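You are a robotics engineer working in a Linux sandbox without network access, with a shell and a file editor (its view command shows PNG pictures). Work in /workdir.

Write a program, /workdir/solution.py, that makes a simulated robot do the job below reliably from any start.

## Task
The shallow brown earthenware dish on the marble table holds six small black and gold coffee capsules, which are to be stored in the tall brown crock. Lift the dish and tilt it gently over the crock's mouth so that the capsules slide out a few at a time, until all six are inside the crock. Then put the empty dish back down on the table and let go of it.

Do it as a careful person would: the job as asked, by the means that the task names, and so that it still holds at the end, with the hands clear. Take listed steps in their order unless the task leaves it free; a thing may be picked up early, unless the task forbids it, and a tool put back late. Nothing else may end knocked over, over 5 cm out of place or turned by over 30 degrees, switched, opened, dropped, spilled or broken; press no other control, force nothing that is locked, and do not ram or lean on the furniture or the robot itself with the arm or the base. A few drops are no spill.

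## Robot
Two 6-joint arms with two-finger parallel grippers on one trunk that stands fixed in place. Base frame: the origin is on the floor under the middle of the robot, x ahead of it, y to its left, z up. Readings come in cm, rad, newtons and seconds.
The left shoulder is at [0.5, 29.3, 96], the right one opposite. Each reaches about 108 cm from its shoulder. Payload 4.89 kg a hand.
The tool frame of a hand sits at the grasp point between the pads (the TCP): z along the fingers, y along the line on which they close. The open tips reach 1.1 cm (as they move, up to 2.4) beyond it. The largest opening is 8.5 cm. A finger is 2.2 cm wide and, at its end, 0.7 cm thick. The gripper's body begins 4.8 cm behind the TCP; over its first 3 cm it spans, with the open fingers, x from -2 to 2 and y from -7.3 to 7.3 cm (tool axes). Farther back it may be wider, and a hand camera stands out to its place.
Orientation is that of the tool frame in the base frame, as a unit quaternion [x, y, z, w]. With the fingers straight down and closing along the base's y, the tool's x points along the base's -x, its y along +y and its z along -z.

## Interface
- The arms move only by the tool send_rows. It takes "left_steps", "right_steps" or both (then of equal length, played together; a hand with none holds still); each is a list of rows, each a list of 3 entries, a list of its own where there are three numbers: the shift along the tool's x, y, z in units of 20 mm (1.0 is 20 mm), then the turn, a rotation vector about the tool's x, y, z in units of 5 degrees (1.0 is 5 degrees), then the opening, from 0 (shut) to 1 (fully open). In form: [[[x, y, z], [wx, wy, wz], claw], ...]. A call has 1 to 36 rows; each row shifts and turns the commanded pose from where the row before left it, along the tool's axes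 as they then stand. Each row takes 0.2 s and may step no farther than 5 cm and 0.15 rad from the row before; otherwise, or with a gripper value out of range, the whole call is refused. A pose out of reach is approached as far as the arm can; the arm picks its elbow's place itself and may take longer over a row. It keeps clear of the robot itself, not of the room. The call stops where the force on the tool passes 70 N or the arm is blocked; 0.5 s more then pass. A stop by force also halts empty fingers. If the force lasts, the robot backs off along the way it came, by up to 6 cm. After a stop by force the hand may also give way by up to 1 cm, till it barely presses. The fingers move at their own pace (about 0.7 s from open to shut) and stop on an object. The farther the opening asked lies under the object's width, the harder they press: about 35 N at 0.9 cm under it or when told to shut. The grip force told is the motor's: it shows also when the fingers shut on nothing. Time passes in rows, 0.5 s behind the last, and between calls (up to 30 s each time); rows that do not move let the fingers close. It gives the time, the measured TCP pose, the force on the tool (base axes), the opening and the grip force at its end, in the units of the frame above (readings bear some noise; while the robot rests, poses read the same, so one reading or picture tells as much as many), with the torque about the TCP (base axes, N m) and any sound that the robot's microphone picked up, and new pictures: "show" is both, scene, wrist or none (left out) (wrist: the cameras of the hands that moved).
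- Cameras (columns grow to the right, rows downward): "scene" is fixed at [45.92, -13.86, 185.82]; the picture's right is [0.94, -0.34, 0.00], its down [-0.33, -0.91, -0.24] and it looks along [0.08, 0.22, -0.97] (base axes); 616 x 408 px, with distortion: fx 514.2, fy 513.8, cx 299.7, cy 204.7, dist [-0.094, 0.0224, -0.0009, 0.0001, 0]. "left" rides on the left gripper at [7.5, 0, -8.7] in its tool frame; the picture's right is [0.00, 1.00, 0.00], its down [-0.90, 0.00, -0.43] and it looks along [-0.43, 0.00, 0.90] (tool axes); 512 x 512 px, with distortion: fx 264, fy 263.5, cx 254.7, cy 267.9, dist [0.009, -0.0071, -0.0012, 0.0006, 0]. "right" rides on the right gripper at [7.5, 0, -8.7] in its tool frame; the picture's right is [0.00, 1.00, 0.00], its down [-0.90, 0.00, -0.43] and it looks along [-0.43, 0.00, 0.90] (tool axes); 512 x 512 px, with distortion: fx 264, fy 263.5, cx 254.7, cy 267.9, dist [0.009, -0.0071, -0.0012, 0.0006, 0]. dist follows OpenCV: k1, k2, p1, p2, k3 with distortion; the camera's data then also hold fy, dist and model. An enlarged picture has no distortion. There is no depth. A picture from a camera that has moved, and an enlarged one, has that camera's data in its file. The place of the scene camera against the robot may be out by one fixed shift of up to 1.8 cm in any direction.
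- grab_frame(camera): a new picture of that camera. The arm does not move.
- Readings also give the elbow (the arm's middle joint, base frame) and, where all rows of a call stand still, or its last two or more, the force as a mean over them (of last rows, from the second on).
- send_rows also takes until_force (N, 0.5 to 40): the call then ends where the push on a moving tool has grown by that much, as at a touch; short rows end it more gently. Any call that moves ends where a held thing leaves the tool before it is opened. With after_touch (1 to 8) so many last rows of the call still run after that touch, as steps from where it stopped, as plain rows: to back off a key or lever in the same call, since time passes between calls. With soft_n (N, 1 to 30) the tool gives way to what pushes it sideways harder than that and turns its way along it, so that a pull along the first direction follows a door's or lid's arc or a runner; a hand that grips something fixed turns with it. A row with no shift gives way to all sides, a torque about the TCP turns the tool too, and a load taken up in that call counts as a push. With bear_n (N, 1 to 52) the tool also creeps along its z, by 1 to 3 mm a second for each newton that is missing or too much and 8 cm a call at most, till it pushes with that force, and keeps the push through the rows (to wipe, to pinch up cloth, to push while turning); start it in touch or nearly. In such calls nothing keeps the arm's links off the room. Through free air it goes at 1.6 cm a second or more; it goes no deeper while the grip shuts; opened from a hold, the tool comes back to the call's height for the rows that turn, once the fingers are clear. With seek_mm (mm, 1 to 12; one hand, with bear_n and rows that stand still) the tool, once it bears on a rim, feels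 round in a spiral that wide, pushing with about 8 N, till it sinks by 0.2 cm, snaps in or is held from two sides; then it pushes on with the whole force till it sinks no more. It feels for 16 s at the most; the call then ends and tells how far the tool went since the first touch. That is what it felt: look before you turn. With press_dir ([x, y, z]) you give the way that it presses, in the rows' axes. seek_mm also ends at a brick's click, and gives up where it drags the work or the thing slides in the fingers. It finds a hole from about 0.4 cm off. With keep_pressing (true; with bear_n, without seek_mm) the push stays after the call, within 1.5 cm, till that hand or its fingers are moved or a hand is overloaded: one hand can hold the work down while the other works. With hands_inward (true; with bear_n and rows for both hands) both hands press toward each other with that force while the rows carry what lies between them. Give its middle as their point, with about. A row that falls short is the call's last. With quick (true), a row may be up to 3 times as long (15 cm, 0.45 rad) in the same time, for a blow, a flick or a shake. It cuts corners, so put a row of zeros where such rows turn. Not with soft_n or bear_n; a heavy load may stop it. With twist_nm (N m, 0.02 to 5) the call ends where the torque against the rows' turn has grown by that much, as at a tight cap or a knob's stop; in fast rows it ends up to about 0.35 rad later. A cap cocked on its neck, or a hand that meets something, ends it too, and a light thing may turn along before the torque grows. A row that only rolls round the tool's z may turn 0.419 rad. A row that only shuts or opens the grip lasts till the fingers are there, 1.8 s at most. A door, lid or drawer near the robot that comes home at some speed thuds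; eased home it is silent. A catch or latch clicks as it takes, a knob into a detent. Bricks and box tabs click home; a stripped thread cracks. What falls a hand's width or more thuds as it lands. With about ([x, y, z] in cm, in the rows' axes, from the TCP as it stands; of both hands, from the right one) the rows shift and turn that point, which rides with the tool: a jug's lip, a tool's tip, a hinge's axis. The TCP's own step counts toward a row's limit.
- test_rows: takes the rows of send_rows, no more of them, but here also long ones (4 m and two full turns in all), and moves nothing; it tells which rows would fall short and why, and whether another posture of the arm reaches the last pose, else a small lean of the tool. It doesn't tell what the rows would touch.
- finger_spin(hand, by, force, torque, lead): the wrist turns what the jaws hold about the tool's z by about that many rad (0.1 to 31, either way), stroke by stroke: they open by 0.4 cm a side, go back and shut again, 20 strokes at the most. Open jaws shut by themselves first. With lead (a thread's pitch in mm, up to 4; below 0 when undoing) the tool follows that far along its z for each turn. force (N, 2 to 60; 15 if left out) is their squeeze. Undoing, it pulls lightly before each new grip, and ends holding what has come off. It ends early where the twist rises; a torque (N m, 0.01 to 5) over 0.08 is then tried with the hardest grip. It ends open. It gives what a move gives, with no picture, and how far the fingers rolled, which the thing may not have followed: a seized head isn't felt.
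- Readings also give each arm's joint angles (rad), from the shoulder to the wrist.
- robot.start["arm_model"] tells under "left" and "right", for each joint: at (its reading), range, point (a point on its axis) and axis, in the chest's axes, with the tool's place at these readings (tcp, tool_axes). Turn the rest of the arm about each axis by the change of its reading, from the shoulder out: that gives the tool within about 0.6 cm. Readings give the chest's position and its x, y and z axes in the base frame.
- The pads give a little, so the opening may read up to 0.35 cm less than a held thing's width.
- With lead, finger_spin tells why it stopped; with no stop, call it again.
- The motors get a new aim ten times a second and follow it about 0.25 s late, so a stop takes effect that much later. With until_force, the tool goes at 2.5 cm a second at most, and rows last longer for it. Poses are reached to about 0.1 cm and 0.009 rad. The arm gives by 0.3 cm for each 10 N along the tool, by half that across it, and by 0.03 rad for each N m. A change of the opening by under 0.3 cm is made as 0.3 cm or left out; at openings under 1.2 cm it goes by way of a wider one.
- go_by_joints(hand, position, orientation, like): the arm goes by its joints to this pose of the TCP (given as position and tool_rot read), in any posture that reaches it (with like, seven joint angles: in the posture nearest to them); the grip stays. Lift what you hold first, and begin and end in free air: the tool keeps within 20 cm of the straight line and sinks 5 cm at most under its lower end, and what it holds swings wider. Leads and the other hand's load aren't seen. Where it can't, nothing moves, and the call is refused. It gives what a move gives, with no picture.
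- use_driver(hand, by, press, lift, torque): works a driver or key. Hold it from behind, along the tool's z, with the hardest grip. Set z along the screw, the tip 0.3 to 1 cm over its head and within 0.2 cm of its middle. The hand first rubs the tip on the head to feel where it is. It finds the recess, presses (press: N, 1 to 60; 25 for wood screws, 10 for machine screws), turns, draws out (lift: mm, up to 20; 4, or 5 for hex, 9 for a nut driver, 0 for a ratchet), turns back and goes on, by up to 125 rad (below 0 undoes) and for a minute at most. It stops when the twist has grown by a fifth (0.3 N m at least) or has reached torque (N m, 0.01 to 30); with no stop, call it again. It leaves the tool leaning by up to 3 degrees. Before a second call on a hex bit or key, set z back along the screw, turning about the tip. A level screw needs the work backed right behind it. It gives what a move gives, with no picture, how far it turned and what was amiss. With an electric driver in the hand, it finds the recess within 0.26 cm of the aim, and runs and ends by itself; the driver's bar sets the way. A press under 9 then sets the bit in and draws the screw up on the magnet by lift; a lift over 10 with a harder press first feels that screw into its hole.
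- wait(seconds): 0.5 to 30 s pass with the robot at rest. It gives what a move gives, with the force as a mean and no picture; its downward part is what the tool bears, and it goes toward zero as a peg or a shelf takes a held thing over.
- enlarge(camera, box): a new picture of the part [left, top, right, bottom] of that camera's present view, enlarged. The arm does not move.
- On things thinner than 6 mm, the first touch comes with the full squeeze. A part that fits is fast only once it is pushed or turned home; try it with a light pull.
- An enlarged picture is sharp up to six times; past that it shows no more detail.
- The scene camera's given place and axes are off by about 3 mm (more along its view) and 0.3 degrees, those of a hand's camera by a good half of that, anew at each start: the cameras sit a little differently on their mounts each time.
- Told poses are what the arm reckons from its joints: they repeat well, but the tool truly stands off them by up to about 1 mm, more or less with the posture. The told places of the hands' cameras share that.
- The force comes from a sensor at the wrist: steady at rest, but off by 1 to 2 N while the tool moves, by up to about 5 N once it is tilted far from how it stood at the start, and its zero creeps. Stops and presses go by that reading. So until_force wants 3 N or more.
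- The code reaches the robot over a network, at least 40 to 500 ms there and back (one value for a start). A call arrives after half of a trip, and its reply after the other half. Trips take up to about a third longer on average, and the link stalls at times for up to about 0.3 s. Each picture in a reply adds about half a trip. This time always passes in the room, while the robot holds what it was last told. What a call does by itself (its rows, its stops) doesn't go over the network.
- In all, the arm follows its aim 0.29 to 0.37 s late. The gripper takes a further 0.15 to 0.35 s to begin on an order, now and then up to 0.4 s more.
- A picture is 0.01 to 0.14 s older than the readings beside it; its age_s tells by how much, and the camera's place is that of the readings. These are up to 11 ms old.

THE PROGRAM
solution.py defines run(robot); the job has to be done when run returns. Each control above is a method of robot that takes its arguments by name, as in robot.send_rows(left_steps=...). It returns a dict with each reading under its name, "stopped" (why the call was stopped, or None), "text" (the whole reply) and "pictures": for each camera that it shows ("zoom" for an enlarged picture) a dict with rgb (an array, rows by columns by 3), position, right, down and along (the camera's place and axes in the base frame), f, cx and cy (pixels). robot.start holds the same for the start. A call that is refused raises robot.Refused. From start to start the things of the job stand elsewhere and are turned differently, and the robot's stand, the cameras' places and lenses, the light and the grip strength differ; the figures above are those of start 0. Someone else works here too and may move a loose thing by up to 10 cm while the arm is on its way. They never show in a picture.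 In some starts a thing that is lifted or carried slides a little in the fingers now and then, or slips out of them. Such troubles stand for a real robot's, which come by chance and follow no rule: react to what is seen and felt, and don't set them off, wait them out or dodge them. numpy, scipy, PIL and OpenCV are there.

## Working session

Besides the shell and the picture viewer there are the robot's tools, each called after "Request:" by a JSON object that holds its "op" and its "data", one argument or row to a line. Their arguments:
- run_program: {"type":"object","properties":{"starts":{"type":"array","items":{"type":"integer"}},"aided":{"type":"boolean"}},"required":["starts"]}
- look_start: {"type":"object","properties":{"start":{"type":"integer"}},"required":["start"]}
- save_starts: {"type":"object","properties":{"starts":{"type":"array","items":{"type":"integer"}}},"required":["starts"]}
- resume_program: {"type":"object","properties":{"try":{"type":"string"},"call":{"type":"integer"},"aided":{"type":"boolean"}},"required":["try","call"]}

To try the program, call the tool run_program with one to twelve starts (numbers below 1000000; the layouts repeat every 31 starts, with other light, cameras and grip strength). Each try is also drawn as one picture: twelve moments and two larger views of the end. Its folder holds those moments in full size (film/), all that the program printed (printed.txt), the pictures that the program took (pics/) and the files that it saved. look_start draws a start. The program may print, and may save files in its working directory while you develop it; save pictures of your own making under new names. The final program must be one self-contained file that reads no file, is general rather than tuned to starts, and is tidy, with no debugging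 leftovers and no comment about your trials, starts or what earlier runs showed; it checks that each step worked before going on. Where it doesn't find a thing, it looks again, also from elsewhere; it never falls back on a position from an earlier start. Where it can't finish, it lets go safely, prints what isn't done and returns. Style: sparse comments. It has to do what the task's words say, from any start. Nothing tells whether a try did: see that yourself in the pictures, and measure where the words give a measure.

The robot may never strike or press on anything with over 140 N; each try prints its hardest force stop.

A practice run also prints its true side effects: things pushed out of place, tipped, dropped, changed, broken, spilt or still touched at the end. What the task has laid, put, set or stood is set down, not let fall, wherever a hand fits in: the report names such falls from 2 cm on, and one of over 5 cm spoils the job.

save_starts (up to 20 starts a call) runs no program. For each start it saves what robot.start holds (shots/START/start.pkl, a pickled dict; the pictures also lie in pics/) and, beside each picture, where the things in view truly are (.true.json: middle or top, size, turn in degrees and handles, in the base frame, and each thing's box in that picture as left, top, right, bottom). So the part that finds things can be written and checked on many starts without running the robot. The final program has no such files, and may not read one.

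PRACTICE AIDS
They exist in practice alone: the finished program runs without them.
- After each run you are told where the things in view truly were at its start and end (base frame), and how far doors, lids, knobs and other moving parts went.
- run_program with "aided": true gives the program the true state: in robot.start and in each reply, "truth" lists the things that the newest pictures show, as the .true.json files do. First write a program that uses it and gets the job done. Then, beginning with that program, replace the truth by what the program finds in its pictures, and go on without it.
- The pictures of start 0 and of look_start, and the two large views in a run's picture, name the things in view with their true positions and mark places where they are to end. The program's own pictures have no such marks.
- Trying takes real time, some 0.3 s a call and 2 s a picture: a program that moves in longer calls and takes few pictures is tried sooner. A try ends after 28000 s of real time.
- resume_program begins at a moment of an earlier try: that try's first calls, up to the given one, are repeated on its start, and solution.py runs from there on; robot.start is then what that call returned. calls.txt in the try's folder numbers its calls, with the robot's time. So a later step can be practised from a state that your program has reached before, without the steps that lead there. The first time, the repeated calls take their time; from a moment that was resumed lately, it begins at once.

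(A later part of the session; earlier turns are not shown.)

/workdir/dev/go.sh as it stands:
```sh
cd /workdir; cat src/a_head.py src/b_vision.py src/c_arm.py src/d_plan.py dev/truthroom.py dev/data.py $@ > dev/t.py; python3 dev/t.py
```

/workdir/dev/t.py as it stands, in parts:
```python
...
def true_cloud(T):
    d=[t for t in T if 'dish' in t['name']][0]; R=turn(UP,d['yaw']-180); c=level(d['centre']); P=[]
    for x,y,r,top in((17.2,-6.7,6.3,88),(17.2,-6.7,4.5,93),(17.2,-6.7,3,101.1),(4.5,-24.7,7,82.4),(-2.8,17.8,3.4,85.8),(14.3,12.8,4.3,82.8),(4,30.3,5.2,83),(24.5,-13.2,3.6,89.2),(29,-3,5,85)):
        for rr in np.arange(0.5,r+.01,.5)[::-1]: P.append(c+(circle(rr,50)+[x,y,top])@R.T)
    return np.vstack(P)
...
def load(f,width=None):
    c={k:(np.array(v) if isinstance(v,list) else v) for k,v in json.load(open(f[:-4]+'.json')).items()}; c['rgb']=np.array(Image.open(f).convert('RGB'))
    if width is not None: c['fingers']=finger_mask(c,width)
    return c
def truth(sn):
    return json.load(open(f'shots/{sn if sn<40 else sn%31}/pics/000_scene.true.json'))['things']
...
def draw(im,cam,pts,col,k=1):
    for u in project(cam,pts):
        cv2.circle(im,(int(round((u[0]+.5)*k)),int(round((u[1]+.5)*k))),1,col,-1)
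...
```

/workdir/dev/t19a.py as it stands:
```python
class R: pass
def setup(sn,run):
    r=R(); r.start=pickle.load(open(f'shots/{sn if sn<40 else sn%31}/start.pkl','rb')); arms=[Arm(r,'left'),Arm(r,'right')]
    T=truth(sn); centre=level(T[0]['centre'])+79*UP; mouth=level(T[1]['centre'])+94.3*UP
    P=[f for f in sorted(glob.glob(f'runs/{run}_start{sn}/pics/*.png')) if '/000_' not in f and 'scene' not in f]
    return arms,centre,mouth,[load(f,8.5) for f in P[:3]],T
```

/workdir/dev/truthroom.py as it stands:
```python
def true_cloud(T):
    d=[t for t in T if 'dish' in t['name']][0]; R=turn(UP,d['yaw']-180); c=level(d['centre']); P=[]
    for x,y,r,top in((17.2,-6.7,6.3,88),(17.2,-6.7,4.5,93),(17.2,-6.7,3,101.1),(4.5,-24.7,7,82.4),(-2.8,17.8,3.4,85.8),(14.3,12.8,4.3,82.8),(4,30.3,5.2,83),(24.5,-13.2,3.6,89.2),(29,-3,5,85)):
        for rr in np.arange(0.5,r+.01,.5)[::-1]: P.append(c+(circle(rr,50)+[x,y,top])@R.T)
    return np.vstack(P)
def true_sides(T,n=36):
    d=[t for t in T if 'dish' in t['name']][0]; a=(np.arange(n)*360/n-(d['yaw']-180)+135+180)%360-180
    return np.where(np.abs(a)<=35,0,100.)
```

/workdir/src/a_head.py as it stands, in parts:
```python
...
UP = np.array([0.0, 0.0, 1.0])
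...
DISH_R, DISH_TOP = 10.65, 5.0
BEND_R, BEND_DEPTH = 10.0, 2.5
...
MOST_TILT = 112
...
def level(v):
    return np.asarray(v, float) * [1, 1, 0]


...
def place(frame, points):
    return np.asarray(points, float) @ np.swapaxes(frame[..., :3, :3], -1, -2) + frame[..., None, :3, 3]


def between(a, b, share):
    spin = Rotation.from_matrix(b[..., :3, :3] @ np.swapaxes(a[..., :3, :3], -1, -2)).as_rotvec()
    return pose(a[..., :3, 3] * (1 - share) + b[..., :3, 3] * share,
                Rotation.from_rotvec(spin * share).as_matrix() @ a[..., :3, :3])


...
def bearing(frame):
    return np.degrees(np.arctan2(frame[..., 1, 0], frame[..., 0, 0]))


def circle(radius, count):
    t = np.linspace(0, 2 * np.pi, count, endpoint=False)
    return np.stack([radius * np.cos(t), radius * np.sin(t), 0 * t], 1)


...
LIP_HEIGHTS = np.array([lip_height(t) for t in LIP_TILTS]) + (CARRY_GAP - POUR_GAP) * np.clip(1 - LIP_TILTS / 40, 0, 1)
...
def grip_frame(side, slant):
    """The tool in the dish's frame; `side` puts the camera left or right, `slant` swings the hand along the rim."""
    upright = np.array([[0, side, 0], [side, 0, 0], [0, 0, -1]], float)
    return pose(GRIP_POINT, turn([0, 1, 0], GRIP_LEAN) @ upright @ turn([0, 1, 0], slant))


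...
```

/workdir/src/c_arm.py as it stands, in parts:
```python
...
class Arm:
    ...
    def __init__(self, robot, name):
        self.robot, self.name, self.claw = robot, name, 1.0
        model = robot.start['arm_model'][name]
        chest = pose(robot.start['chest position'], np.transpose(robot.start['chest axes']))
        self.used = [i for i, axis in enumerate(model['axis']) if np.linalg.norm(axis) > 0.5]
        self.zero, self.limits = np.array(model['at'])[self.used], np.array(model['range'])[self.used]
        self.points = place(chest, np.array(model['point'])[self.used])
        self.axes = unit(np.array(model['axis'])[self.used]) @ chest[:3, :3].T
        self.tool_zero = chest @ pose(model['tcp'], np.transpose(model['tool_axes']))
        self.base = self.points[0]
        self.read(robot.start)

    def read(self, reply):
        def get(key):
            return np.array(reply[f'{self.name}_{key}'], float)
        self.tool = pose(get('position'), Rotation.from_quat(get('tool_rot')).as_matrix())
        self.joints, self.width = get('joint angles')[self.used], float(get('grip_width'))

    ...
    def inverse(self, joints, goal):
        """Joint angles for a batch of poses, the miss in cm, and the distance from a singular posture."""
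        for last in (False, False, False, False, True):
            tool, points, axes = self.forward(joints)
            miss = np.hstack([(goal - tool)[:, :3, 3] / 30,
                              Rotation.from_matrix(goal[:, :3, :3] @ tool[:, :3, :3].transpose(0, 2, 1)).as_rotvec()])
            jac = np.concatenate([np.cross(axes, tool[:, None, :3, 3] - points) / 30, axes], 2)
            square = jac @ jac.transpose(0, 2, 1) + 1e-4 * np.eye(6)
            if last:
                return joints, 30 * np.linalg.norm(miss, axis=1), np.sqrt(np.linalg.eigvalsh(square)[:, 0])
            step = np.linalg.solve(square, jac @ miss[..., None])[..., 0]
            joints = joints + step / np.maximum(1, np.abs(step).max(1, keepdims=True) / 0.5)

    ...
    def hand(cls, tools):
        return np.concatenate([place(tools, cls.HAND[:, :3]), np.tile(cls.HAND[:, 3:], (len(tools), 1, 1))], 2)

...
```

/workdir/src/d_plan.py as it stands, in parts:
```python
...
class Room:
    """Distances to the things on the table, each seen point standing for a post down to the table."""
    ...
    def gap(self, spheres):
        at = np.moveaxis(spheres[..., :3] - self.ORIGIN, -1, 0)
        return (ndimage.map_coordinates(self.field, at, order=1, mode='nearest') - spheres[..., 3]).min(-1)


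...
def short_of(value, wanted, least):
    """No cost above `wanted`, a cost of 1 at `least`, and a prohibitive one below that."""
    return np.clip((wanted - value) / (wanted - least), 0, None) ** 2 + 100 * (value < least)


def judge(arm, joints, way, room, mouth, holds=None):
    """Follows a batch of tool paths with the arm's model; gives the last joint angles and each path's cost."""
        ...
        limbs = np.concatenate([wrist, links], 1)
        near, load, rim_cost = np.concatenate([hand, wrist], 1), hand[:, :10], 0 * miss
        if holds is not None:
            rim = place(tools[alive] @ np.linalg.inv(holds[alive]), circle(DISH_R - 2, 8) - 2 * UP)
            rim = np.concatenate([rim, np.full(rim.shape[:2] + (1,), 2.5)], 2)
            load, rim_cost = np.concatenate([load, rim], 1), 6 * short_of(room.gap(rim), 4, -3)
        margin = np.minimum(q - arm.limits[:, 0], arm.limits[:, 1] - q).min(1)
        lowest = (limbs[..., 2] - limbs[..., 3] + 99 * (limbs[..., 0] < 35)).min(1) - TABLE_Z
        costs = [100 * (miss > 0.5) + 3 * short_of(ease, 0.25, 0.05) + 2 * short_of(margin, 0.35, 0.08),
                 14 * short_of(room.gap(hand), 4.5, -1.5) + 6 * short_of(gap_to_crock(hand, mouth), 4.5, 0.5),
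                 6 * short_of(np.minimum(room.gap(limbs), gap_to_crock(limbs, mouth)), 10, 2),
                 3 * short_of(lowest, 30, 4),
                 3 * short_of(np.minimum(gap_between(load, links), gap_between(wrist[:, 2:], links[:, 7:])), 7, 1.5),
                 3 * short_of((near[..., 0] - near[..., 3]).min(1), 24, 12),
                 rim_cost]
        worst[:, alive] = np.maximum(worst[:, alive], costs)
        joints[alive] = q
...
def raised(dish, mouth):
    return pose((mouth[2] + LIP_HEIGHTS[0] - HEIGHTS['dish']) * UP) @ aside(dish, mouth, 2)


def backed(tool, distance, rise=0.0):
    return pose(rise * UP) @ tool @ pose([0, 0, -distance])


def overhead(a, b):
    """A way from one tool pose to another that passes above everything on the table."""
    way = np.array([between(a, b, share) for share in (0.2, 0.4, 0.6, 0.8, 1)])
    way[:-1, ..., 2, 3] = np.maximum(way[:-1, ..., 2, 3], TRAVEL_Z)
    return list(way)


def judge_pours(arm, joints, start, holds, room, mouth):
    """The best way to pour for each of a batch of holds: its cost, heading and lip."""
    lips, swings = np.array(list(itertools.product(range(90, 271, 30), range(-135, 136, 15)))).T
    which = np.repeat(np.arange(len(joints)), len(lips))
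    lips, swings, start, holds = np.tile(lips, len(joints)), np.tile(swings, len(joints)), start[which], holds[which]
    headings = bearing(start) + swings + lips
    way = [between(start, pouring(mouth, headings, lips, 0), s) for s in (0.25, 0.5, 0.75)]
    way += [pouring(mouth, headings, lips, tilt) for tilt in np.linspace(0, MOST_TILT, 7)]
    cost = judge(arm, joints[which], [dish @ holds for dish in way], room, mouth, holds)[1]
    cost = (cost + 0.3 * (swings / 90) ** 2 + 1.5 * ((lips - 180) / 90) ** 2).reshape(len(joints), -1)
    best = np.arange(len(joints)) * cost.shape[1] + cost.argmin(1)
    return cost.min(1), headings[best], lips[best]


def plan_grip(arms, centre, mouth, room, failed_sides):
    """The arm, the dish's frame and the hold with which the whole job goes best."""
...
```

Request:
{"op": "run_program", "data": {
  "starts": [18,44,3,24],
  "aided": true
}}

```text
start 18: the program ran to its end; ended at 213 s after 87 calls; force stops 0; side effects: none; picture: runs/019_start18/film.png
truly, at the start (base frame, cm): earthenware dish middle [66.9, -6.8, 76.9], turned 180.0 degrees; salting crock middle [45.8, 7.9, 84.3], turned 180.0 degrees; coffee capsule middle [71.9, -9.3, 76.5], turned 101.0 degrees; coffee capsule middle [68.5, -11.8, 76.5], turned 129.0 degrees; coffee capsule middle [72.5, -5.2, 76.5], turned 177.0 degrees; coffee capsule middle [62.9, -6.8, 76.5], turned 180.0 degrees; coffee capsule middle [66.9, -2.8, 76.5], turned 180.0 degrees; coffee capsule middle [66.9, -6.8, 76.5], turned 180.0 degrees
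truly, at the end (base frame, cm): earthenware dish middle [63.0, -5.7, 76.9], turned -149.0 degrees; salting crock middle [45.8, 7.9, 84.3], turned 180.0 degrees; coffee capsule middle [42.4, 5.3, 76.3], turned 16.0 degrees; coffee capsule middle [44.3, 12.2, 76.4], turned 39.0 degrees; coffee capsule middle [48.9, 5.3, 76.3], turned -123.0 degrees; coffee capsule middle [45.4, 4.2, 76.2], turned -139.0 degrees; coffee capsule middle [43.1, -6.6, 75.5], turned 26.0 degrees; coffee capsule middle [42.8, 9.1, 76.3], turned 158.0 degrees
Not done: the dish is empty and put back, but a capsule may have fallen beside the crock.

start 44: the program ran to its end; ended at 201 s after 87 calls; force stops 0; side effects: tea dish is still touched; picture: runs/019_start44/film.png
truly, at the start (base frame, cm): earthenware dish middle [76.8, 6.8, 76.9], turned 0.0 degrees; salting crock middle [97.9, -7.9, 84.3], turned 0.0 degrees; coffee capsule middle [71.8, 9.3, 76.5], turned -79.0 degrees; coffee capsule middle [75.2, 11.8, 76.5], turned -51.0 degrees; coffee capsule middle [71.2, 5.2, 76.5], turned -3.0 degrees; coffee capsule middle [80.8, 6.8, 76.5], turned 0.0 degrees; coffee capsule middle [76.8, 2.8, 76.5], turned 0.0 degrees; coffee capsule middle [76.8, 6.8, 76.5], turned 0.0 degrees
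truly, at the end (base frame, cm): earthenware dish middle [79.5, 1.9, 83.4], turned -17.0 degrees; salting crock middle [97.9, -7.9, 84.3], turned 0.0 degrees; coffee capsule middle [101.7, -7.1, 76.2], turned 17.0 degrees; coffee capsule middle [95.3, -11.0, 76.3], turned -155.0 degrees; coffee capsule middle [97.5, -9.3, 76.3], turned -121.0 degrees; coffee capsule middle [93.6, -7.1, 76.3], turned -162.0 degrees; coffee capsule middle [101.0, -10.5, 76.3], turned 94.0 degrees; coffee capsule middle [94.7, -4.2, 76.4], turned -81.0 degrees; ribbed glass middle [79.7, -11.1, 80.0], turned -1.0 degrees; china hen egg cup middle [62.5, -6.0, 78.4], turned 15.0 degrees; red trivet middle [76.8, 6.8, 74.4], turned 0.0 degrees; teaspoon middle [72.0, -23.4, 80.0], turned 9.0 degrees; breakfast cup middle [72.8, -23.6, 78.0], turned -160.0 degrees; marble table middle [71.6, 5.0, 37.0], turned -54.0 degrees; water carafe middle [59.6, 13.5, 87.6], turned 0.0 degrees; woven place mat middle [75.3, -24.5, 74.1], turned -82.0 degrees
Not done: the dish could not be set down and is still in the hand.

start 3: the program ran to its end; ended at 154 s after 72 calls; force stops 0; side effects: none; picture: runs/019_start3/film.png
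truly, at the start (base frame, cm): earthenware dish middle [70.0, 4.3, 76.9], turned 180.0 degrees; salting crock middle [49.0, 19.0, 84.3], turned 180.0 degrees; coffee capsule middle [75.0, 1.8, 76.5], turned 101.0 degrees; coffee capsule middle [71.6, -0.7, 76.5], turned 129.0 degrees; coffee capsule middle [75.6, 5.9, 76.5], turned 177.0 degrees; coffee capsule middle [66.0, 4.3, 76.5], turned 180.0 degrees; coffee capsule middle [70.0, 8.3, 76.5], turned 180.0 degrees; coffee capsule middle [70.0, 4.3, 76.5], turned 180.0 degrees
truly, at the end (base frame, cm): earthenware dish middle [69.0, 4.4, 76.9], turned -174.0 degrees; salting crock middle [49.0, 19.0, 84.3], turned 180.0 degrees; coffee capsule middle [49.6, 22.3, 76.3], turned -56.0 degrees; coffee capsule middle [45.0, 20.4, 76.2], turned -146.0 degrees; coffee capsule middle [52.2, 15.3, 76.3], turned -111.0 degrees; coffee capsule middle [46.4, 23.2, 76.3], turned -103.0 degrees; coffee capsule middle [47.9, 16.1, 76.2], turned 41.0 degrees; coffee capsule middle [51.4, 19.0, 76.3], turned -147.0 degrees
Done: the capsules are poured into the crock and the empty dish is back on the table.

start 24: the program ran to its end; ended at 185 s after 75 calls; force stops 0; side effects: none; picture: runs/019_start24/film.png
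truly, at the start (base frame, cm): earthenware dish middle [96.2, 1.8, 76.9], turned -135.0 degrees; salting crock middle [70.9, -2.7, 84.3], turned -135.0 degrees; coffee capsule middle [101.5, 3.6, 76.5], turned 146.0 degrees; coffee capsule middle [100.9, -0.6, 76.5], turned 174.0 degrees; coffee capsule middle [99.1, 6.9, 76.5], turned -138.0 degrees; coffee capsule middle [93.4, -1.0, 76.5], turned -135.0 degrees; coffee capsule middle [93.4, 4.6, 76.5], turned -135.0 degrees; coffee capsule middle [96.2, 1.8, 76.5], turned -135.0 degrees
truly, at the end (base frame, cm): earthenware dish middle [97.0, 2.0, 76.9], turned -145.0 degrees; salting crock middle [70.9, -2.7, 84.3], turned -135.0 degrees; coffee capsule middle [72.6, 0.8, 76.3], turned 80.0 degrees; coffee capsule middle [75.3, -0.6, 76.4], turned 51.0 degrees; coffee capsule middle [67.9, -5.7, 76.2], turned -178.0 degrees; coffee capsule middle [70.2, -1.8, 76.3], turned -107.0 degrees; coffee capsule middle [73.9, -5.7, 76.4], turned 21.0 degrees; coffee capsule middle [69.5, 1.7, 76.3], turned -125.0 degrees
Done: the capsules are poured into the crock and the empty dish is back on the table.
```

```bash
cd /workdir && python3 dev/wsum.py runs/019_start{3,24}; for s in 18 44; do echo == $s; cut -c1-150 runs/019_start$s/log.txt | sed 's/stopped in row/row/; s/the force on the tool changed.*/force/'; done
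```

```text
== 019_start3 plan left g230 [(-1, 10)] rel230 gap seen 4.9 true 4.8 2.5s | pour [  0.01  70.36 180.  ]
    g 21 1.05@42 1.21@66 1.12@89 0.99@92 1.21@134 | err 0.5 tilt -1 sup 0.50 | in 62:1 67:4 83:6 | stops 1 | ld.53 lc.87 ld.28 sc.80 sc.82 sc.53 sc.82 ld.34
== 019_start24 plan right g255 [(-1, 0)] rel210 gap seen 11.6 true 11.8 3.2s | pour [  0.54 -47.86 150.  ]
    g 43 1.20@54 1.12@61 1.04@90 0.96@113 0.64@153 | err 0.6 tilt -2 sup 0.33 | in 62:1 83:5 90:6 | stops 1 | ld.42 lc.82 rd.29 sc.80 sc.81 sc.41 sc.81 rd.27
== 18
 11.1 locate right dish score 0.47 sup 0.60  [-0.32 -0.4 ]
      holds True
 20.5 locate right crock score 0.81 sup 0.86  [-0.11 -0.13]
plan right g240 [(-1, 0)] rel240 gap seen 4.7 true 4.0 2.4s
 39.5 locate right dish score 0.29 sup 0.50  [-0.12 -0.08]
 48.3 shut g26 w1.27 F[-1.1  0.7  1.5] sup0.52 slip0.0/0 err[-0.08 -0.04 -0.07] tilt 0/0 inhand[0.1 7.6 6.2]
 51.5 track g26 w1.27 F[-1.9  0.9 -5.2] sup0.53 slip0.0/0 err[-0.08 -0.05 -0.08] tilt 1/1 inhand[0.1 7.6 6.2]
 57.4 track g26 w1.27 F[-1.6  1.2 -4.8] sup0.54 slip0.0/0 err[-0.16 -0.08 -0.11] tilt 0/1 inhand[0.1 7.7 6.2]
 63.5 track g26 w1.27 F[-1.7  1.  -4.4] sup0.54 slip0.0/0 err[-0.12 -0.06 -0.04] tilt 0/1 inhand[0.  7.6 6.2]
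pour [  0.94 195.46 240.  ]
 63.5 locate scene crock score 0.79 sup 0.81  [-0.44  0.08]
 63.5 locate scene crock score 0.80 sup 0.81  [-0.44  0.07]
 78.3 track g26 w1.27 F[-0.3 -1.3 -5.2] sup0.51 slip0.0/1 err[ 0.18 -0.25  0.07] tilt 1/1 inhand[0.1 7.8 6.4] in 0/6
 78.3 locate scene crock score 0.47 sup 0.61  [-0.43  0.15]
 78.3 locate scene crock score 0.80 sup 0.81  [-0.44  0.07]
 85.4 track g27 w1.12 F[-0.8 -0.1 -5.7] sup0.45 slip0.9/6 err[-0.04  0.04 -0.2 ] tilt 18/18 inhand[0.4 8.1 6.2] in 0/6
 91.5 track g27 w1.12 F[-1.6  0.6 -5. ] sup0.47 slip0.9/6 err[-0.03  0.03 -0.27] tilt 35/36 inhand[0.4 8.1 6.1] in 0/6
 95.5 track g27 w1.12 F[-1.4  1.2 -4.5] sup0.45 slip0.9/6 err[-0.   -0.02 -0.25] tilt 45/45 inhand[0.4 8.2 6.2] in 0/6
 99.6 track g26 w1.12 F[-1.9  1.4 -4.4] sup0.49 slip0.9/6 err[ 0.06  0.05 -0.26] tilt 55/55 inhand[0.5 8.1 6.1] in 1/6
103.0 track g26 w1.12 F[-2.2  2.  -4.3] sup0.50 slip0.9/8 err[ 0.11 -0.01 -0.19] tilt 59/60 inhand[1.2 8.1 6.2] in 1/6
107.4 track g26 w1.12 F[-2.2  2.4 -4.4] sup0.46 slip2.2/22 err[ 2.92  1.18 -1.03] tilt 62/63 inhand[2.8 7.7 5.9] in 1/6
114.3 track g27 w1.12 F[-3.4  1.5 -5.4] sup0.37 slip2.2/25 err[3.34 2.97 0.86] tilt 80/75 inhand[4.1 7.4 5.6] in 1/6
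   STOPPED row 6 (right hand): force
    heard: thud
117.4 track g27 w1.12 F[-2.7  1.4 -3.6] sup0.33 slip2.2/26 err[3.45 3.36 1.27] tilt 83/77 inhand[4.  7.3 5.7] in 3/6
    heard: thud
121.3 track g27 w1.12 F[-3.   1.2 -5.5] sup0.34 slip2.2/28 err[3.47 3.44 0.85] tilt 82/77 inhand[4.  7.3 5.6] in 3/6
   STOPPED row 7 (right hand): force
124.5 track g26 w1.12 F[-3.7  1.5 -4. ] sup0.35 slip2.2/29 err[3.36 3.28 1.08] tilt 85/81 inhand[4.1 7.4 5.6] in 3/6
128.7 track g27 w1.12 F[-3.4  0.4 -5.4] sup0.35 slip2.2/27 err[3.16 3.53 1.88] tilt 91/86 inhand[4.  7.4 5.6] in 3/6
   STOPPED row 5 (right hand): force
131.3 track g27 w1.12 F[-3.6  1.9 -2.9] sup0.36 slip2.2/26 err[2.95 3.62 1.91] tilt 92/86 inhand[4.  7.4 5.5] in 3/6
135.9 track g27 w1.04 F[-4.   1.8 -5.9] sup0.46 slip2.0/38 err[3.56 4.29 2.7 ] tilt 85/83 inhand[4.  7.8 4.6] in 3/6
   STOPPED row 12 (right hand): force
140.1 track g27 w1.04 F[-3.2  1.9 -2. ] sup0.43 slip2.0/39 err[2.73 4.87 2.68] tilt 87/84 inhand[3.9 7.8 4.7] in 3/6
   STOPPED row 10 (right hand): force
145.2 track g27 w1.04 F[-3.2  0.3 -5.6] sup0.40 slip2.0/39 err[2.22 4.88 3.18] tilt 95/92 inhand[4.  7.8 4.7] in 3/6
150.6 track g27 w1.04 F[-3.4  1.4 -5.3] sup0.41 slip2.0/41 err[2.25 4.91 4.  ] tilt 107/101 inhand[4.  7.8 4.6] in 3/6
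      holds False
put_back
    heard: thud
156.0 track g27 w1.04 F[-3.6  0.7 -6. ] sup0.41 slip2.0/41 err[2.22 4.91 4.07] tilt 107/101 inhand[4.1 7.8 4.6]
    heard: thud
162.1 track g27 w1.08 F[-3.4  0.4 -6. ] sup0.40 slip2.0/39 err[3.17 5.57 1.21] tilt 65/63 inhand[4.5 7.6 4.7]
167.3 track g26 w1.08 F[-2.2  0.2 -5.5] sup0.36 slip2.0/40 err[ 3.55  5.86 -1.71] tilt 32/33 inhand[4.7 7.3 4.6]
176.4 track g27 w0.84 F[-3.   2.5 -4.8] sup0.40 slip1.9/50 err[ 4.14 -0.7  -6.71] tilt 11/29 inhand[3.9 8.1 5.1]
183.7 track g27 w0.84 F[-2.3  1.6 -4.4] sup0.39 slip2.0/50 err[ 0.17 -0.99 -7.58] tilt 38/20 inhand[3.9 8.2 5. ]
189.6 track g27 w0.84 F[-2.   1.2 -4.3] sup0.38 slip2.0/51 err[-0.33 -0.78 -7.23] tilt 39/20 inhand[3.8 8.1 5.1]
   STOPPED row 15 (right hand): force
194.4 open g26 w0.80 F[-1.4  1.5 -2.4] sup0.38 slip2.0/51 err[-0.28 -0.75 -7.38] tilt 38/20 inhand[3.8 8.2 5. ]
203.8 free g0 w2.39 F[-2.1  1.2 -0.4] dish[63.0, -5.7, 76.9] t0
207.1 locate right dish score 0.35 sup 0.70  [-0.22 -0.48]
      holds False
== 44
 11.8 locate left dish score 0.57 sup 0.71  [ 0.05 -0.17]
      holds True
 20.8 locate left crock score 0.84 sup 0.84  [-0.11 -0.25]
plan right g240 [(-1, 10)] rel60 gap seen 0.6 true 0.2 1.1s
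 46.6 locate right dish score 0.44 sup 0.60  [ 0.13 -0.12]
 55.2 shut g24 w1.25 F[-0.9  0.4  1.2] sup0.52 slip0.0/0 err[ 0.13 -0.03 -0.08] tilt 0/0 inhand[-1.1  7.6  6.1]
 58.2 track g24 w1.25 F[-0.5  0.4 -4.6] sup0.52 slip0.0/0 err[ 0.16 -0.04 -0.11] tilt 0/0 inhand[-1.1  7.6  6. ]
 64.0 track g24 w1.25 F[-0.3  0.  -4.8] sup0.50 slip0.0/0 err[ 0.11 -0.01 -0.12] tilt 0/0 inhand[-1.1  7.6  6.1]
 70.1 track g25 w1.25 F[-0.6  0.3 -5. ] sup0.51 slip0.0/0 err[ 0.07  0.02 -0.09] tilt 0/1 inhand[-1.2  7.5  6.1]
pour [  3.39 -60.66 120.  ]
 70.1 locate scene crock score 0.82 sup 0.86  [ 0.11 -0.72]
 70.1 locate scene crock score 0.84 sup 0.87  [ 0.02 -0.68]
 82.2 track g25 w1.25 F[-0.1  0.7 -4.5] sup0.44 slip0.0/0 err[ 0.08 -0.08 -0.03] tilt 0/0 inhand[-1.2  7.5  6.1] in 0/6
 82.2 locate scene crock score 0.37 sup 0.50  [ 0.31 -0.73]
 82.2 locate scene crock score 0.84 sup 0.87  [ 0.02 -0.68]
 89.1 track g25 w1.25 F[ 0.1  0.4 -4.7] sup0.46 slip0.0/1 err[ 0.14 -0.13 -0.01] tilt 20/20 inhand[-1.2  7.4  6.1] in 0/6
 94.1 track g25 w1.25 F[-0.8  0.5 -4.7] sup0.50 slip0.0/1 err[ 0.16 -0.13 -0.03] tilt 35/35 inhand[-1.4  7.4  6.1] in 0/6
 98.1 track g25 w1.25 F[-0.5  0.5 -4.6] sup0.48 slip0.0/1 err[ 0.12 -0.1  -0.14] tilt 45/44 inhand[-1.3  7.4  6. ] in 0/6
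102.1 track g25 w1.25 F[-1.1  0.4 -4.8] sup0.51 slip0.0/2 err[ 0.03 -0.1  -0.08] tilt 55/55 inhand[-1.5  7.5  6.1] in 0/6
    heard: thud
105.3 track g24 w1.25 F[-1.1  0.2 -4.3] sup0.52 slip0.0/2 err[ 0.02 -0.1  -0.16] tilt 62/62 inhand[-1.5  7.5  6. ] in 1/6
108.8 track g25 w1.25 F[-0.8  0.4 -4.3] sup0.48 slip0.0/2 err[ 0.08 -0.05 -0.11] tilt 69/69 inhand[-1.5  7.4  6. ] in 1/6
112.2 track g25 w1.25 F[-0.8  0.7 -4.4] sup0.49 slip0.1/2 err[ 0.01 -0.03 -0.16] tilt 75/75 inhand[-1.5  7.5  6. ] in 1/6
115.7 track g25 w1.20 F[-1.3  0.4 -4.5] sup0.45 slip0.1/3 err[-0.01 -0.04 -0.18] tilt 83/82 inhand[-1.5  7.5  6. ] in 1/6
    heard: thud, thud, thud, thud
120.0 track g25 w1.20 F[-0.9  0.2 -3.8] sup0.47 slip0.1/3 err[-0.02  0.03 -0.12] tilt 90/90 inhand[-1.6  7.5  5.9] in 6/6
123.4 track g25 w1.20 F[-1.1  0.4 -4.3] sup0.47 slip0.1/3 err[-0.   -0.06 -0.12] tilt 96/95 inhand[-1.6  7.5  6. ] in 6/6
126.3 track g24 w1.20 F[-1.2  0.3 -3.9] sup0.49 slip0.1/3 err[ 0.02 -0.05 -0.09] tilt 95/95 inhand[-1.6  7.5  6. ] in 6/6
132.6 track g25 w1.20 F[-1.1  0.1 -4.4] sup0.43 slip0.1/3 err[-0.02  0.03 -0.08] tilt 101/100 inhand[-1.6  7.6  5.9] in 6/6
138.2 track g25 w1.20 F[-0.9 -0.3 -4.1] sup0.45 slip0.1/4 err[-0.14  0.02 -0.12] tilt 105/104 inhand[-1.7  7.7  5.9] in 6/6
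      holds False
put_back
143.4 track g24 w1.20 F[-0.8 -0.4 -4.5] sup0.46 slip0.1/4 err[-0.06  0.11 -0.04] tilt 105/104 inhand[-1.7  7.6  5.9]
146.9 track g25 w1.20 F[-1.  -0.3 -4.2] sup0.48 slip0.1/4 err[-0.05  0.03 -0.14] tilt 98/98 inhand[-1.7  7.6  6. ]
148.9 track g25 w1.20 F[-0.8 -0.3 -4.3] sup0.47 slip0.1/4 err[-0.    0.03 -0.02] tilt 98/97 inhand[-1.8  7.6  5.9]
151.0 track g25 w1.20 F[-0.8 -0.2 -4.1] sup0.47 slip0.1/4 err[ 0.    0.08 -0.12] tilt 97/97 inhand[-1.7  7.6  5.9]
155.0 track g25 w1.20 F[-0.5 -0.6 -3.8] sup0.42 slip0.2/5 err[-0.18 -0.04 -0.17] tilt 91/91 inhand[-1.8  7.8  6. ]
158.3 track g25 w1.20 F[-1.   0.1 -4.6] sup0.42 slip0.2/4 err[ 0.01  0.13 -0.08] tilt 91/91 inhand[-1.8  7.6  5.8]
   STOPPED row 22 (right hand): force
164.4 track g25 w1.25 F[-0.8 -0.1 -3. ] sup0.36 slip0.8/20 err[ 0.19  0.6  -0.29] tilt 52/53 inhand[-4.1  7.1  5.3]
168.5 track g25 w1.25 F[-1.   0.  -4.2] sup0.41 slip0.8/20 err[ 0.1   0.67 -0.13] tilt 52/53 inhand[-4.2  7.1  5.3]
   STOPPED row 17 (right hand): force
173.5 track g25 w1.25 F[-2.1  0.1 -1.5] sup0.38 slip0.8/22 err[ 0.09  0.76 -0.32] tilt 31/32 inhand[-4.2  7.2  5. ]
176.5 track g25 w1.25 F[-1.1  0.  -4.7] sup0.37 slip0.8/24 err[ 0.15  0.66 -0.29] tilt 32/33 inhand[-4.7  6.9  5.1]
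185.3 track g25 w1.25 F[-1.  -0.1 -3.7] sup0.42 slip0.9/27 err[ 0.36  0.61 -0.57] tilt 10/11 inhand[-5.   6.8  4.7]
   STOPPED row 13 (right hand): force
189.6 track g25 w1.27 F[-1.   0.9 -3.6] sup0.42 slip0.9/27 err[ 0.31  0.54 -0.5 ] tilt 11/12 inhand[-5.   6.9  4.8]
   STOPPED row 3 (right hand): force
   STOPPED row 18 (right hand): force
   STOPPED row 6 (right hand): force
```

```bash
cd /workdir && sed -n 44,64p runs/019_start44/calls.txt | tr '\n' ';'; cat > dev/t23.py <<'EOF'
R=pickle.load(open('runs/019_start18/rec.pkl','rb')); ims=[]
for i in (3,4,7,8,9,10,11,14):
    tag,cam,tool,hold,T,w=R[i]; im=cam['rgb'].copy(); D=tool@np.linalg.inv(hold)
    draw(im,cam,place(D,circle(DISH_R,60)),(0,255,0)); draw(im,cam,place(D,circle(BEND_R,60)-2.5*UP),(0,255,255))
    cv2.putText(im,str(i),(5,500),0,1,(255,0,0),2); ims.append(cv2.resize(im,(400,400),interpolation=cv2.INTER_AREA))
Image.fromarray(np.vstack([np.hstack(ims[k:k+4]) for k in (0,4)])).save('dev/a.png')
EOF
bash dev/go.sh dev/t23.py
```

```text
44 115.7 s send_rows;45 116.1 s grab_frame;46 120.0 s send_rows;47 120.4 s grab_frame;48 123.4 s send_rows;49 123.8 s grab_frame;50 126.3 s send_rows;51 126.7 s grab_frame;52 128.5 s send_rows;53 132.6 s send_rows;54 133.0 s grab_frame;55 134.9 s send_rows;56 138.2 s send_rows;57 138.7 s grab_frame;58 140.9 s wait;59 141.3 s grab_frame;60 143.4 s send_rows;61 143.8 s grab_frame;62 146.9 s send_rows;63 147.3 s grab_frame;64 148.9 s send_rows;
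```

View /workdir/dev/a.png

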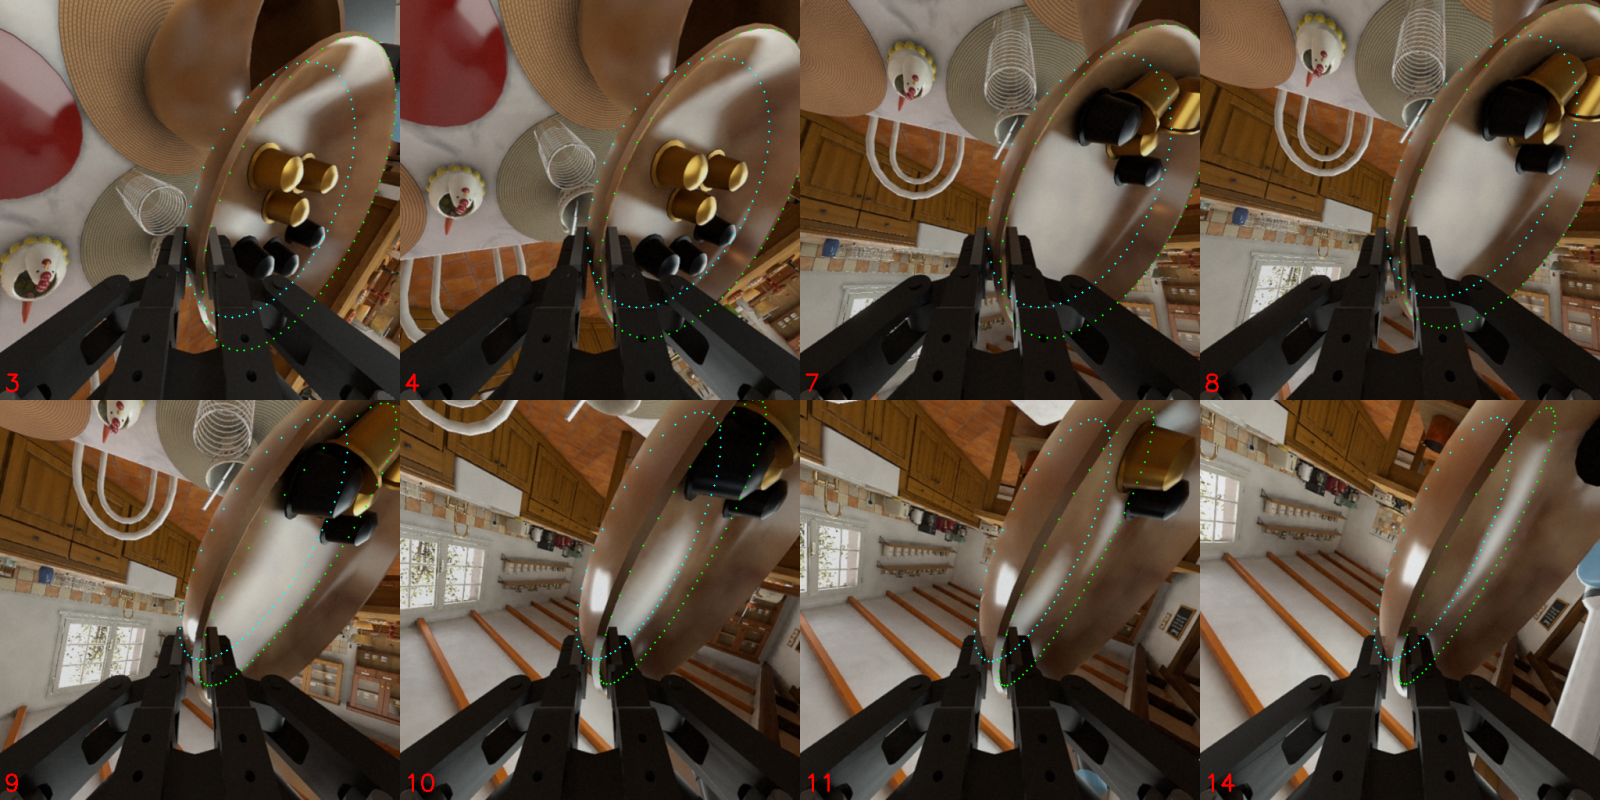

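```bash
cd /workdir && cat > dev/t24.py <<'EOF'
R=pickle.load(open('runs/019_start44/rec.pkl','rb')); print(len(R),LIP_HEIGHTS)
arms,centre,mouth,views,T=setup(13,'015'); arm=arms[1]; q=arm.joints[None]
for w in overhead(arm.tool,R[0][2]): q,_,_=arm.inverse(q,w[None])
prev=R[0][2]
for tag,cam,tool,hold,T,w in R[:18]:
    for s in(.25,.5,.75,1): q,miss,ease=arm.inverse(q,between(prev,tool,s)[None])
    prev=tool; print(np.degrees(np.arccos((tool@np.linalg.inv(hold))[2,2])).round(),tool[:3,3],q[0],miss,ease)
print(arm.limits)
pickle.dump((R[13][2],R[16][2]),open('/tmp/two.pkl','wb')); print(repr(R[13][2].round(4).tolist()),repr(R[16][2].round(4).tolist()))
EOF
bash dev/go.sh dev/t19a.py dev/t24.py
```

```text
29 [ 7.45  6.25  5.15  3.9   2.6   1.8   1.    0.5  -0.05 -0.6  -0.65 -0.75 -0.65 -0.55]Traceback (most recent call last):
  File "/workdir/dev/t.py", line 657, in <module>
    arms,centre,mouth,views,T=setup(13,'015'); arm=arms[1]; q=arm.joints[None]
                              ~~~~~^^^^^^^^^^
  File "/workdir/dev/t.py", line 652, in setup
    r=R(); r.start=pickle.load(open(f'shots/{sn if sn<40 else sn%31}/start.pkl','rb')); arms=[Arm(r,'left'),Arm(r,'right')]
TypeError: 'list' object is not callable
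```

```bash
cd /workdir && sed -i 's/class R:/class RB:/; s/r=R()/r=RB()/' dev/t19a.py && bash dev/go.sh dev/t19a.py dev/t24.py
```

```text
29 [ 7.45  6.25  5.15  3.9   2.6   1.8   1.    0.5  -0.05 -0.6  -0.65 -0.75 -0.65 -0.55]
0.0 [72.11 -2.12 80.43] [0.19 0.8  1.6  2.7  0.99 0.74] [0.] [0.42]
0.0 [72.29 -2.81 89.95] [0.18 0.64 1.57 2.51 0.98 0.73] [0.] [0.41]
0.0 [ 72.45  -3.88 100.29] [0.16 0.51 1.49 2.3  0.98 0.71] [0.] [0.4]
0.0 [ 81.88   2.94 100.29] [0.4  0.73 1.21 2.59 1.64 1.89] [0.] [0.42]
20.0 [ 82.     2.63 103.29] [0.3  0.69 1.19 2.49 1.3  2.01] [0.] [0.41]
35.0 [ 82.77   1.33 105.22] [0.22 0.69 1.17 2.43 1.04 2.07] [0.] [0.39]
45.0 [ 83.54   0.03 106.39] [0.16 0.71 1.15 2.4  0.87 2.11] [0.] [0.36]
55.0 [ 84.44  -1.7  107.68] [0.1  0.73 1.13 2.37 0.69 2.16] [0.] [0.32]
62.0 [ 85.2   -2.97 108.22] [0.06 0.76 1.12 2.37 0.56 2.19] [0.] [0.28]
69.0 [ 86.07  -4.45 108.86] [0.03 0.79 1.09 2.33 0.45 2.21] [0.] [0.24]
75.0 [ 86.79  -5.97 109.2 ] [-0.    0.82  1.08  2.35  0.34  2.27] [0.] [0.19]
83.0 [ 87.87  -7.61 109.38] [-0.03  0.88  1.05  2.43  0.23  2.39] [0.] [0.14]
90.0 [ 88.82  -9.24 109.3 ] [-0.06  0.96  1.    2.58  0.11  2.58] [0.] [0.07]
96.0 [ 89.65 -10.92 109.32] [-0.08  1.12  0.81  2.95  0.04  3.06] [0.] [0.03]
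95.0 [ 89.57 -11.04 109.3 ] [-0.08  1.11  0.81  2.94  0.03  3.05] [0.] [0.02]
101.0 [ 90.43 -12.98 110.07] [-0.1   1.38  0.19  4.25  0.03  4.77] [8.84] [0.02]
105.0 [ 90.73 -12.53 110.69] [-0.1   1.38  0.19  4.45  0.13  4.99] [9.45] [0.06]
105.0 [ 90.78 -12.56 112.71] [-0.1   1.36  0.19  4.43  0.14  4.99] [9.62] [0.06]
[[-2.97  2.97]
 [-1.66  1.95]
 [ 0.03  2.86]
 [-1.15  4.76]
 [-2.97  2.97]
 [-3.05  3.05]]
[[0.444, 0.8893, 0.1095, 89.65], [-0.0322, -0.1063, 0.9938, -10.92], [0.8955, -0.4448, -0.0186, 109.32], [0.0, 0.0, 0.0, 1.0]] [[0.5047, 0.8535, 0.1293, 90.73], [-0.1846, -0.0395, 0.982, -12.53], [0.8433, -0.5195, 0.1376, 110.69], [0.0, 0.0, 0.0, 1.0]]
```

```bash
cd /workdir && python3 - <<'EOF'
s=open('src/c_arm.py').read()
s=s.replace('''        """Joint angles for a batch of poses, the miss in cm, and the distance from a singular posture."""''','''        """Joint angles for a batch of poses, the miss in cm, and the signed distance from a singular posture."""''')
s=s.replace('''                return joints, 30 * np.linalg.norm(miss, axis=1), np.sqrt(np.linalg.eigvalsh(square)[:, 0])
''','''                ease = np.sqrt(np.linalg.eigvalsh(square)[:, 0]) * np.sign(np.linalg.det(jac))
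                return joints, 30 * np.linalg.norm(miss, axis=1), ease * self.posture
''')
s=s.replace('''        self.read(robot.start)

''','''        self.read(robot.start)
        self.posture = 1
        self.posture = np.sign(self.inverse(self.joints[None], self.tool[None])[2][0])

''',1)
open('src/c_arm.py','w').write(s)
s=open('src/d_plan.py').read()
s=s.replace("3 * short_of(ease, 0.25, 0.05)","4 * short_of(ease, 0.27, 0.09)")
s=s.replace("itertools.product(range(90, 271, 30), range(-135, 136, 15))","itertools.product((90, 120, *range(135, 226, 15), 240, 270), range(-150, 151, 15))")
s=s.replace("np.linspace(0, MOST_TILT, 7)","np.linspace(0, MOST_TILT, 9)")
s=s.replace("""    cost = (cost + 0.3 * (swings / 90) ** 2 + 1.5 * ((lips - 180) / 90) ** 2).reshape(len(joints), -1)
""","""
    # Pouring to one side of the grip makes the dish swing between the fingers.
    cost = (cost + 0.3 * (swings / 90) ** 2 + 8 * np.sin(np.radians(lips)) ** 2).reshape(len(joints), -1)
""")
open('src/d_plan.py','w').write(s)
EOF
cat > dev/t25.py <<'EOF'
from multiprocessing import Pool
def troom(T):
    tr=Room.__new__(Room); P=true_cloud(T); tops=np.zeros(Room.SHAPE[:2]); c=np.round(P-Room.ORIGIN).astype(int); np.maximum.at(tops,(c[:,0],c[:,1]),c[:,2])
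    tr.field=ndimage.distance_transform_edt(~((np.arange(56)<=tops[...,None])&(tops[...,None]>0))); return tr
def one(sn):
    r=RB(); r.start=pickle.load(open(f'shots/{sn}/start.pkl','rb')); arms=[Arm(r,'left'),Arm(r,'right')]
    T=truth(sn); centre=level(T[0]['centre'])+79*UP; mouth=level(T[1]['centre'])+94.3*UP; room=troom(T); t0=time.time()
    try: arm,home,hold=plan_grip(arms,centre,mouth,room,[])
    except Setback: return f'{sn} none'
    t=time.time()-t0; g=(home@hold)[None]; top=raised(home,mouth)[None]
    q,c=judge(arm,arm.joints[None],overhead(arm.tool,backed(g,8,18))+[g,top@hold],room,mouth)
    pc,h,l=np.ravel(judge_pours(arm,q,top,hold[None],room,mouth))
    return '%d %s g%.0f %s gap %.1f cost %.1f+%.1f head %.0f lip %d swing %.0f  %.1fs'%(sn,arm.name,bearing(home)%360,[(a,b) for a in(-1,1) for b in range(-30,31,10) if np.allclose(grip_frame(a,b),hold)],room.gap(Arm.hand(g))[0],c[0],pc,h%360,l,h-l-bearing(home),t)
with Pool(2) as p:
    for o in p.map(one,range(31)): print(o)
EOF
OMP_NUM_THREADS=1 bash dev/go.sh dev/t19a.py dev/t25.py
```

```text
0 right g220 [(1, 0)] gap 5.8 cost 1.4+0.4 head 310 lip 180 swing -90  3.2s
1 left g225 [(-1, 10)] gap 5.5 cost 2.9+0.0 head 60 lip 180 swing 15  3.7s
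2 right g205 [(1, 0)] gap 10.0 cost 1.9+1.1 head 295 lip 180 swing -90  3.2s
3 left g230 [(-1, 10)] gap 4.6 cost 1.0+0.0 head 65 lip 180 swing 15  4.3s
4 right g215 [(1, 0)] gap 7.2 cost 1.4+0.5 head 305 lip 180 swing -90  3.4s
5 right g205 [(1, 0)] gap 10.2 cost 1.5+0.6 head 295 lip 180 swing -90  3.1s
6 right g235 [(-1, 0)] gap 5.1 cost 0.9+1.0 head 115 lip 180 swing 60  3.1s
7 right g220 [(1, 0)] gap 5.9 cost 1.4+0.4 head 310 lip 180 swing -90  3.2s
8 right g225 [(1, 0)] gap 4.4 cost 1.3+0.5 head 300 lip 180 swing -105  3.0s
9 left g220 [(-1, 10)] gap 6.9 cost 3.0+0.0 head 70 lip 180 swing 30  3.9s
10 left g225 [(-1, 10)] gap 5.6 cost 2.8+0.0 head 60 lip 180 swing 15  3.8s
11 right g220 [(1, 0)] gap 5.6 cost 1.3+0.8 head 295 lip 180 swing -105  3.0s
12 right g220 [(1, 0)] gap 5.7 cost 1.3+0.4 head 295 lip 180 swing -105  3.1s
13 right g240 [(-1, 0)] gap 0.3 cost 8.5+10.2 head 120 lip 240 swing 0  2.1s
14 right g210 [(1, 0)] gap 8.5 cost 1.4+0.3 head 300 lip 180 swing -90  3.0s
15 right g220 [(1, 0)] gap 5.8 cost 1.4+0.4 head 310 lip 180 swing -90  3.4s
16 left g235 [(-1, 0)] gap 5.2 cost 2.7+0.1 head 70 lip 180 swing 15  3.6s
17 right g210 [(1, 0)] gap 8.4 cost 1.5+1.5 head 315 lip 180 swing -75  3.7s
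18 left g220 [(-1, 10)] gap 7.1 cost 2.9+0.0 head 70 lip 180 swing 30  3.7s
19 right g220 [(1, 0)] gap 5.8 cost 1.3+0.4 head 295 lip 180 swing -105  3.2s
20 right g220 [(1, 0)] gap 5.8 cost 1.4+0.7 head 310 lip 180 swing -90  3.2s
21 right g225 [(1, 0)] gap 4.6 cost 1.2+0.4 head 300 lip 180 swing -105  3.0s
22 right g195 [(1, 0)] gap 12.7 cost 2.1+0.8 head 300 lip 180 swing -75  2.9s
23 right g205 [(1, -20)] gap 6.1 cost 1.6+1.2 head 295 lip 165 swing -75  3.3s
24 right g255 [(1, 0)] gap 8.8 cost 1.3+1.4 head 300 lip 165 swing -120  2.5s
25 right g210 [(1, -10)] gap 6.5 cost 1.1+0.3 head 300 lip 180 swing -90  2.8s
26 right g220 [(1, 0)] gap 5.7 cost 1.3+0.4 head 295 lip 180 swing -105  2.9s
27 right g220 [(1, 0)] gap 5.8 cost 1.4+0.6 head 310 lip 180 swing -90  3.2s
28 left g235 [(-1, 0)] gap 5.0 cost 3.3+0.0 head 55 lip 180 swing 0  4.0s
29 right g240 [(1, -10)] gap 11.4 cost 1.5+1.4 head 300 lip 180 swing -120  2.6s
30 right g240 [(1, -10)] gap 11.4 cost 1.5+1.4 head 300 lip 180 swing -120  2.6s
```

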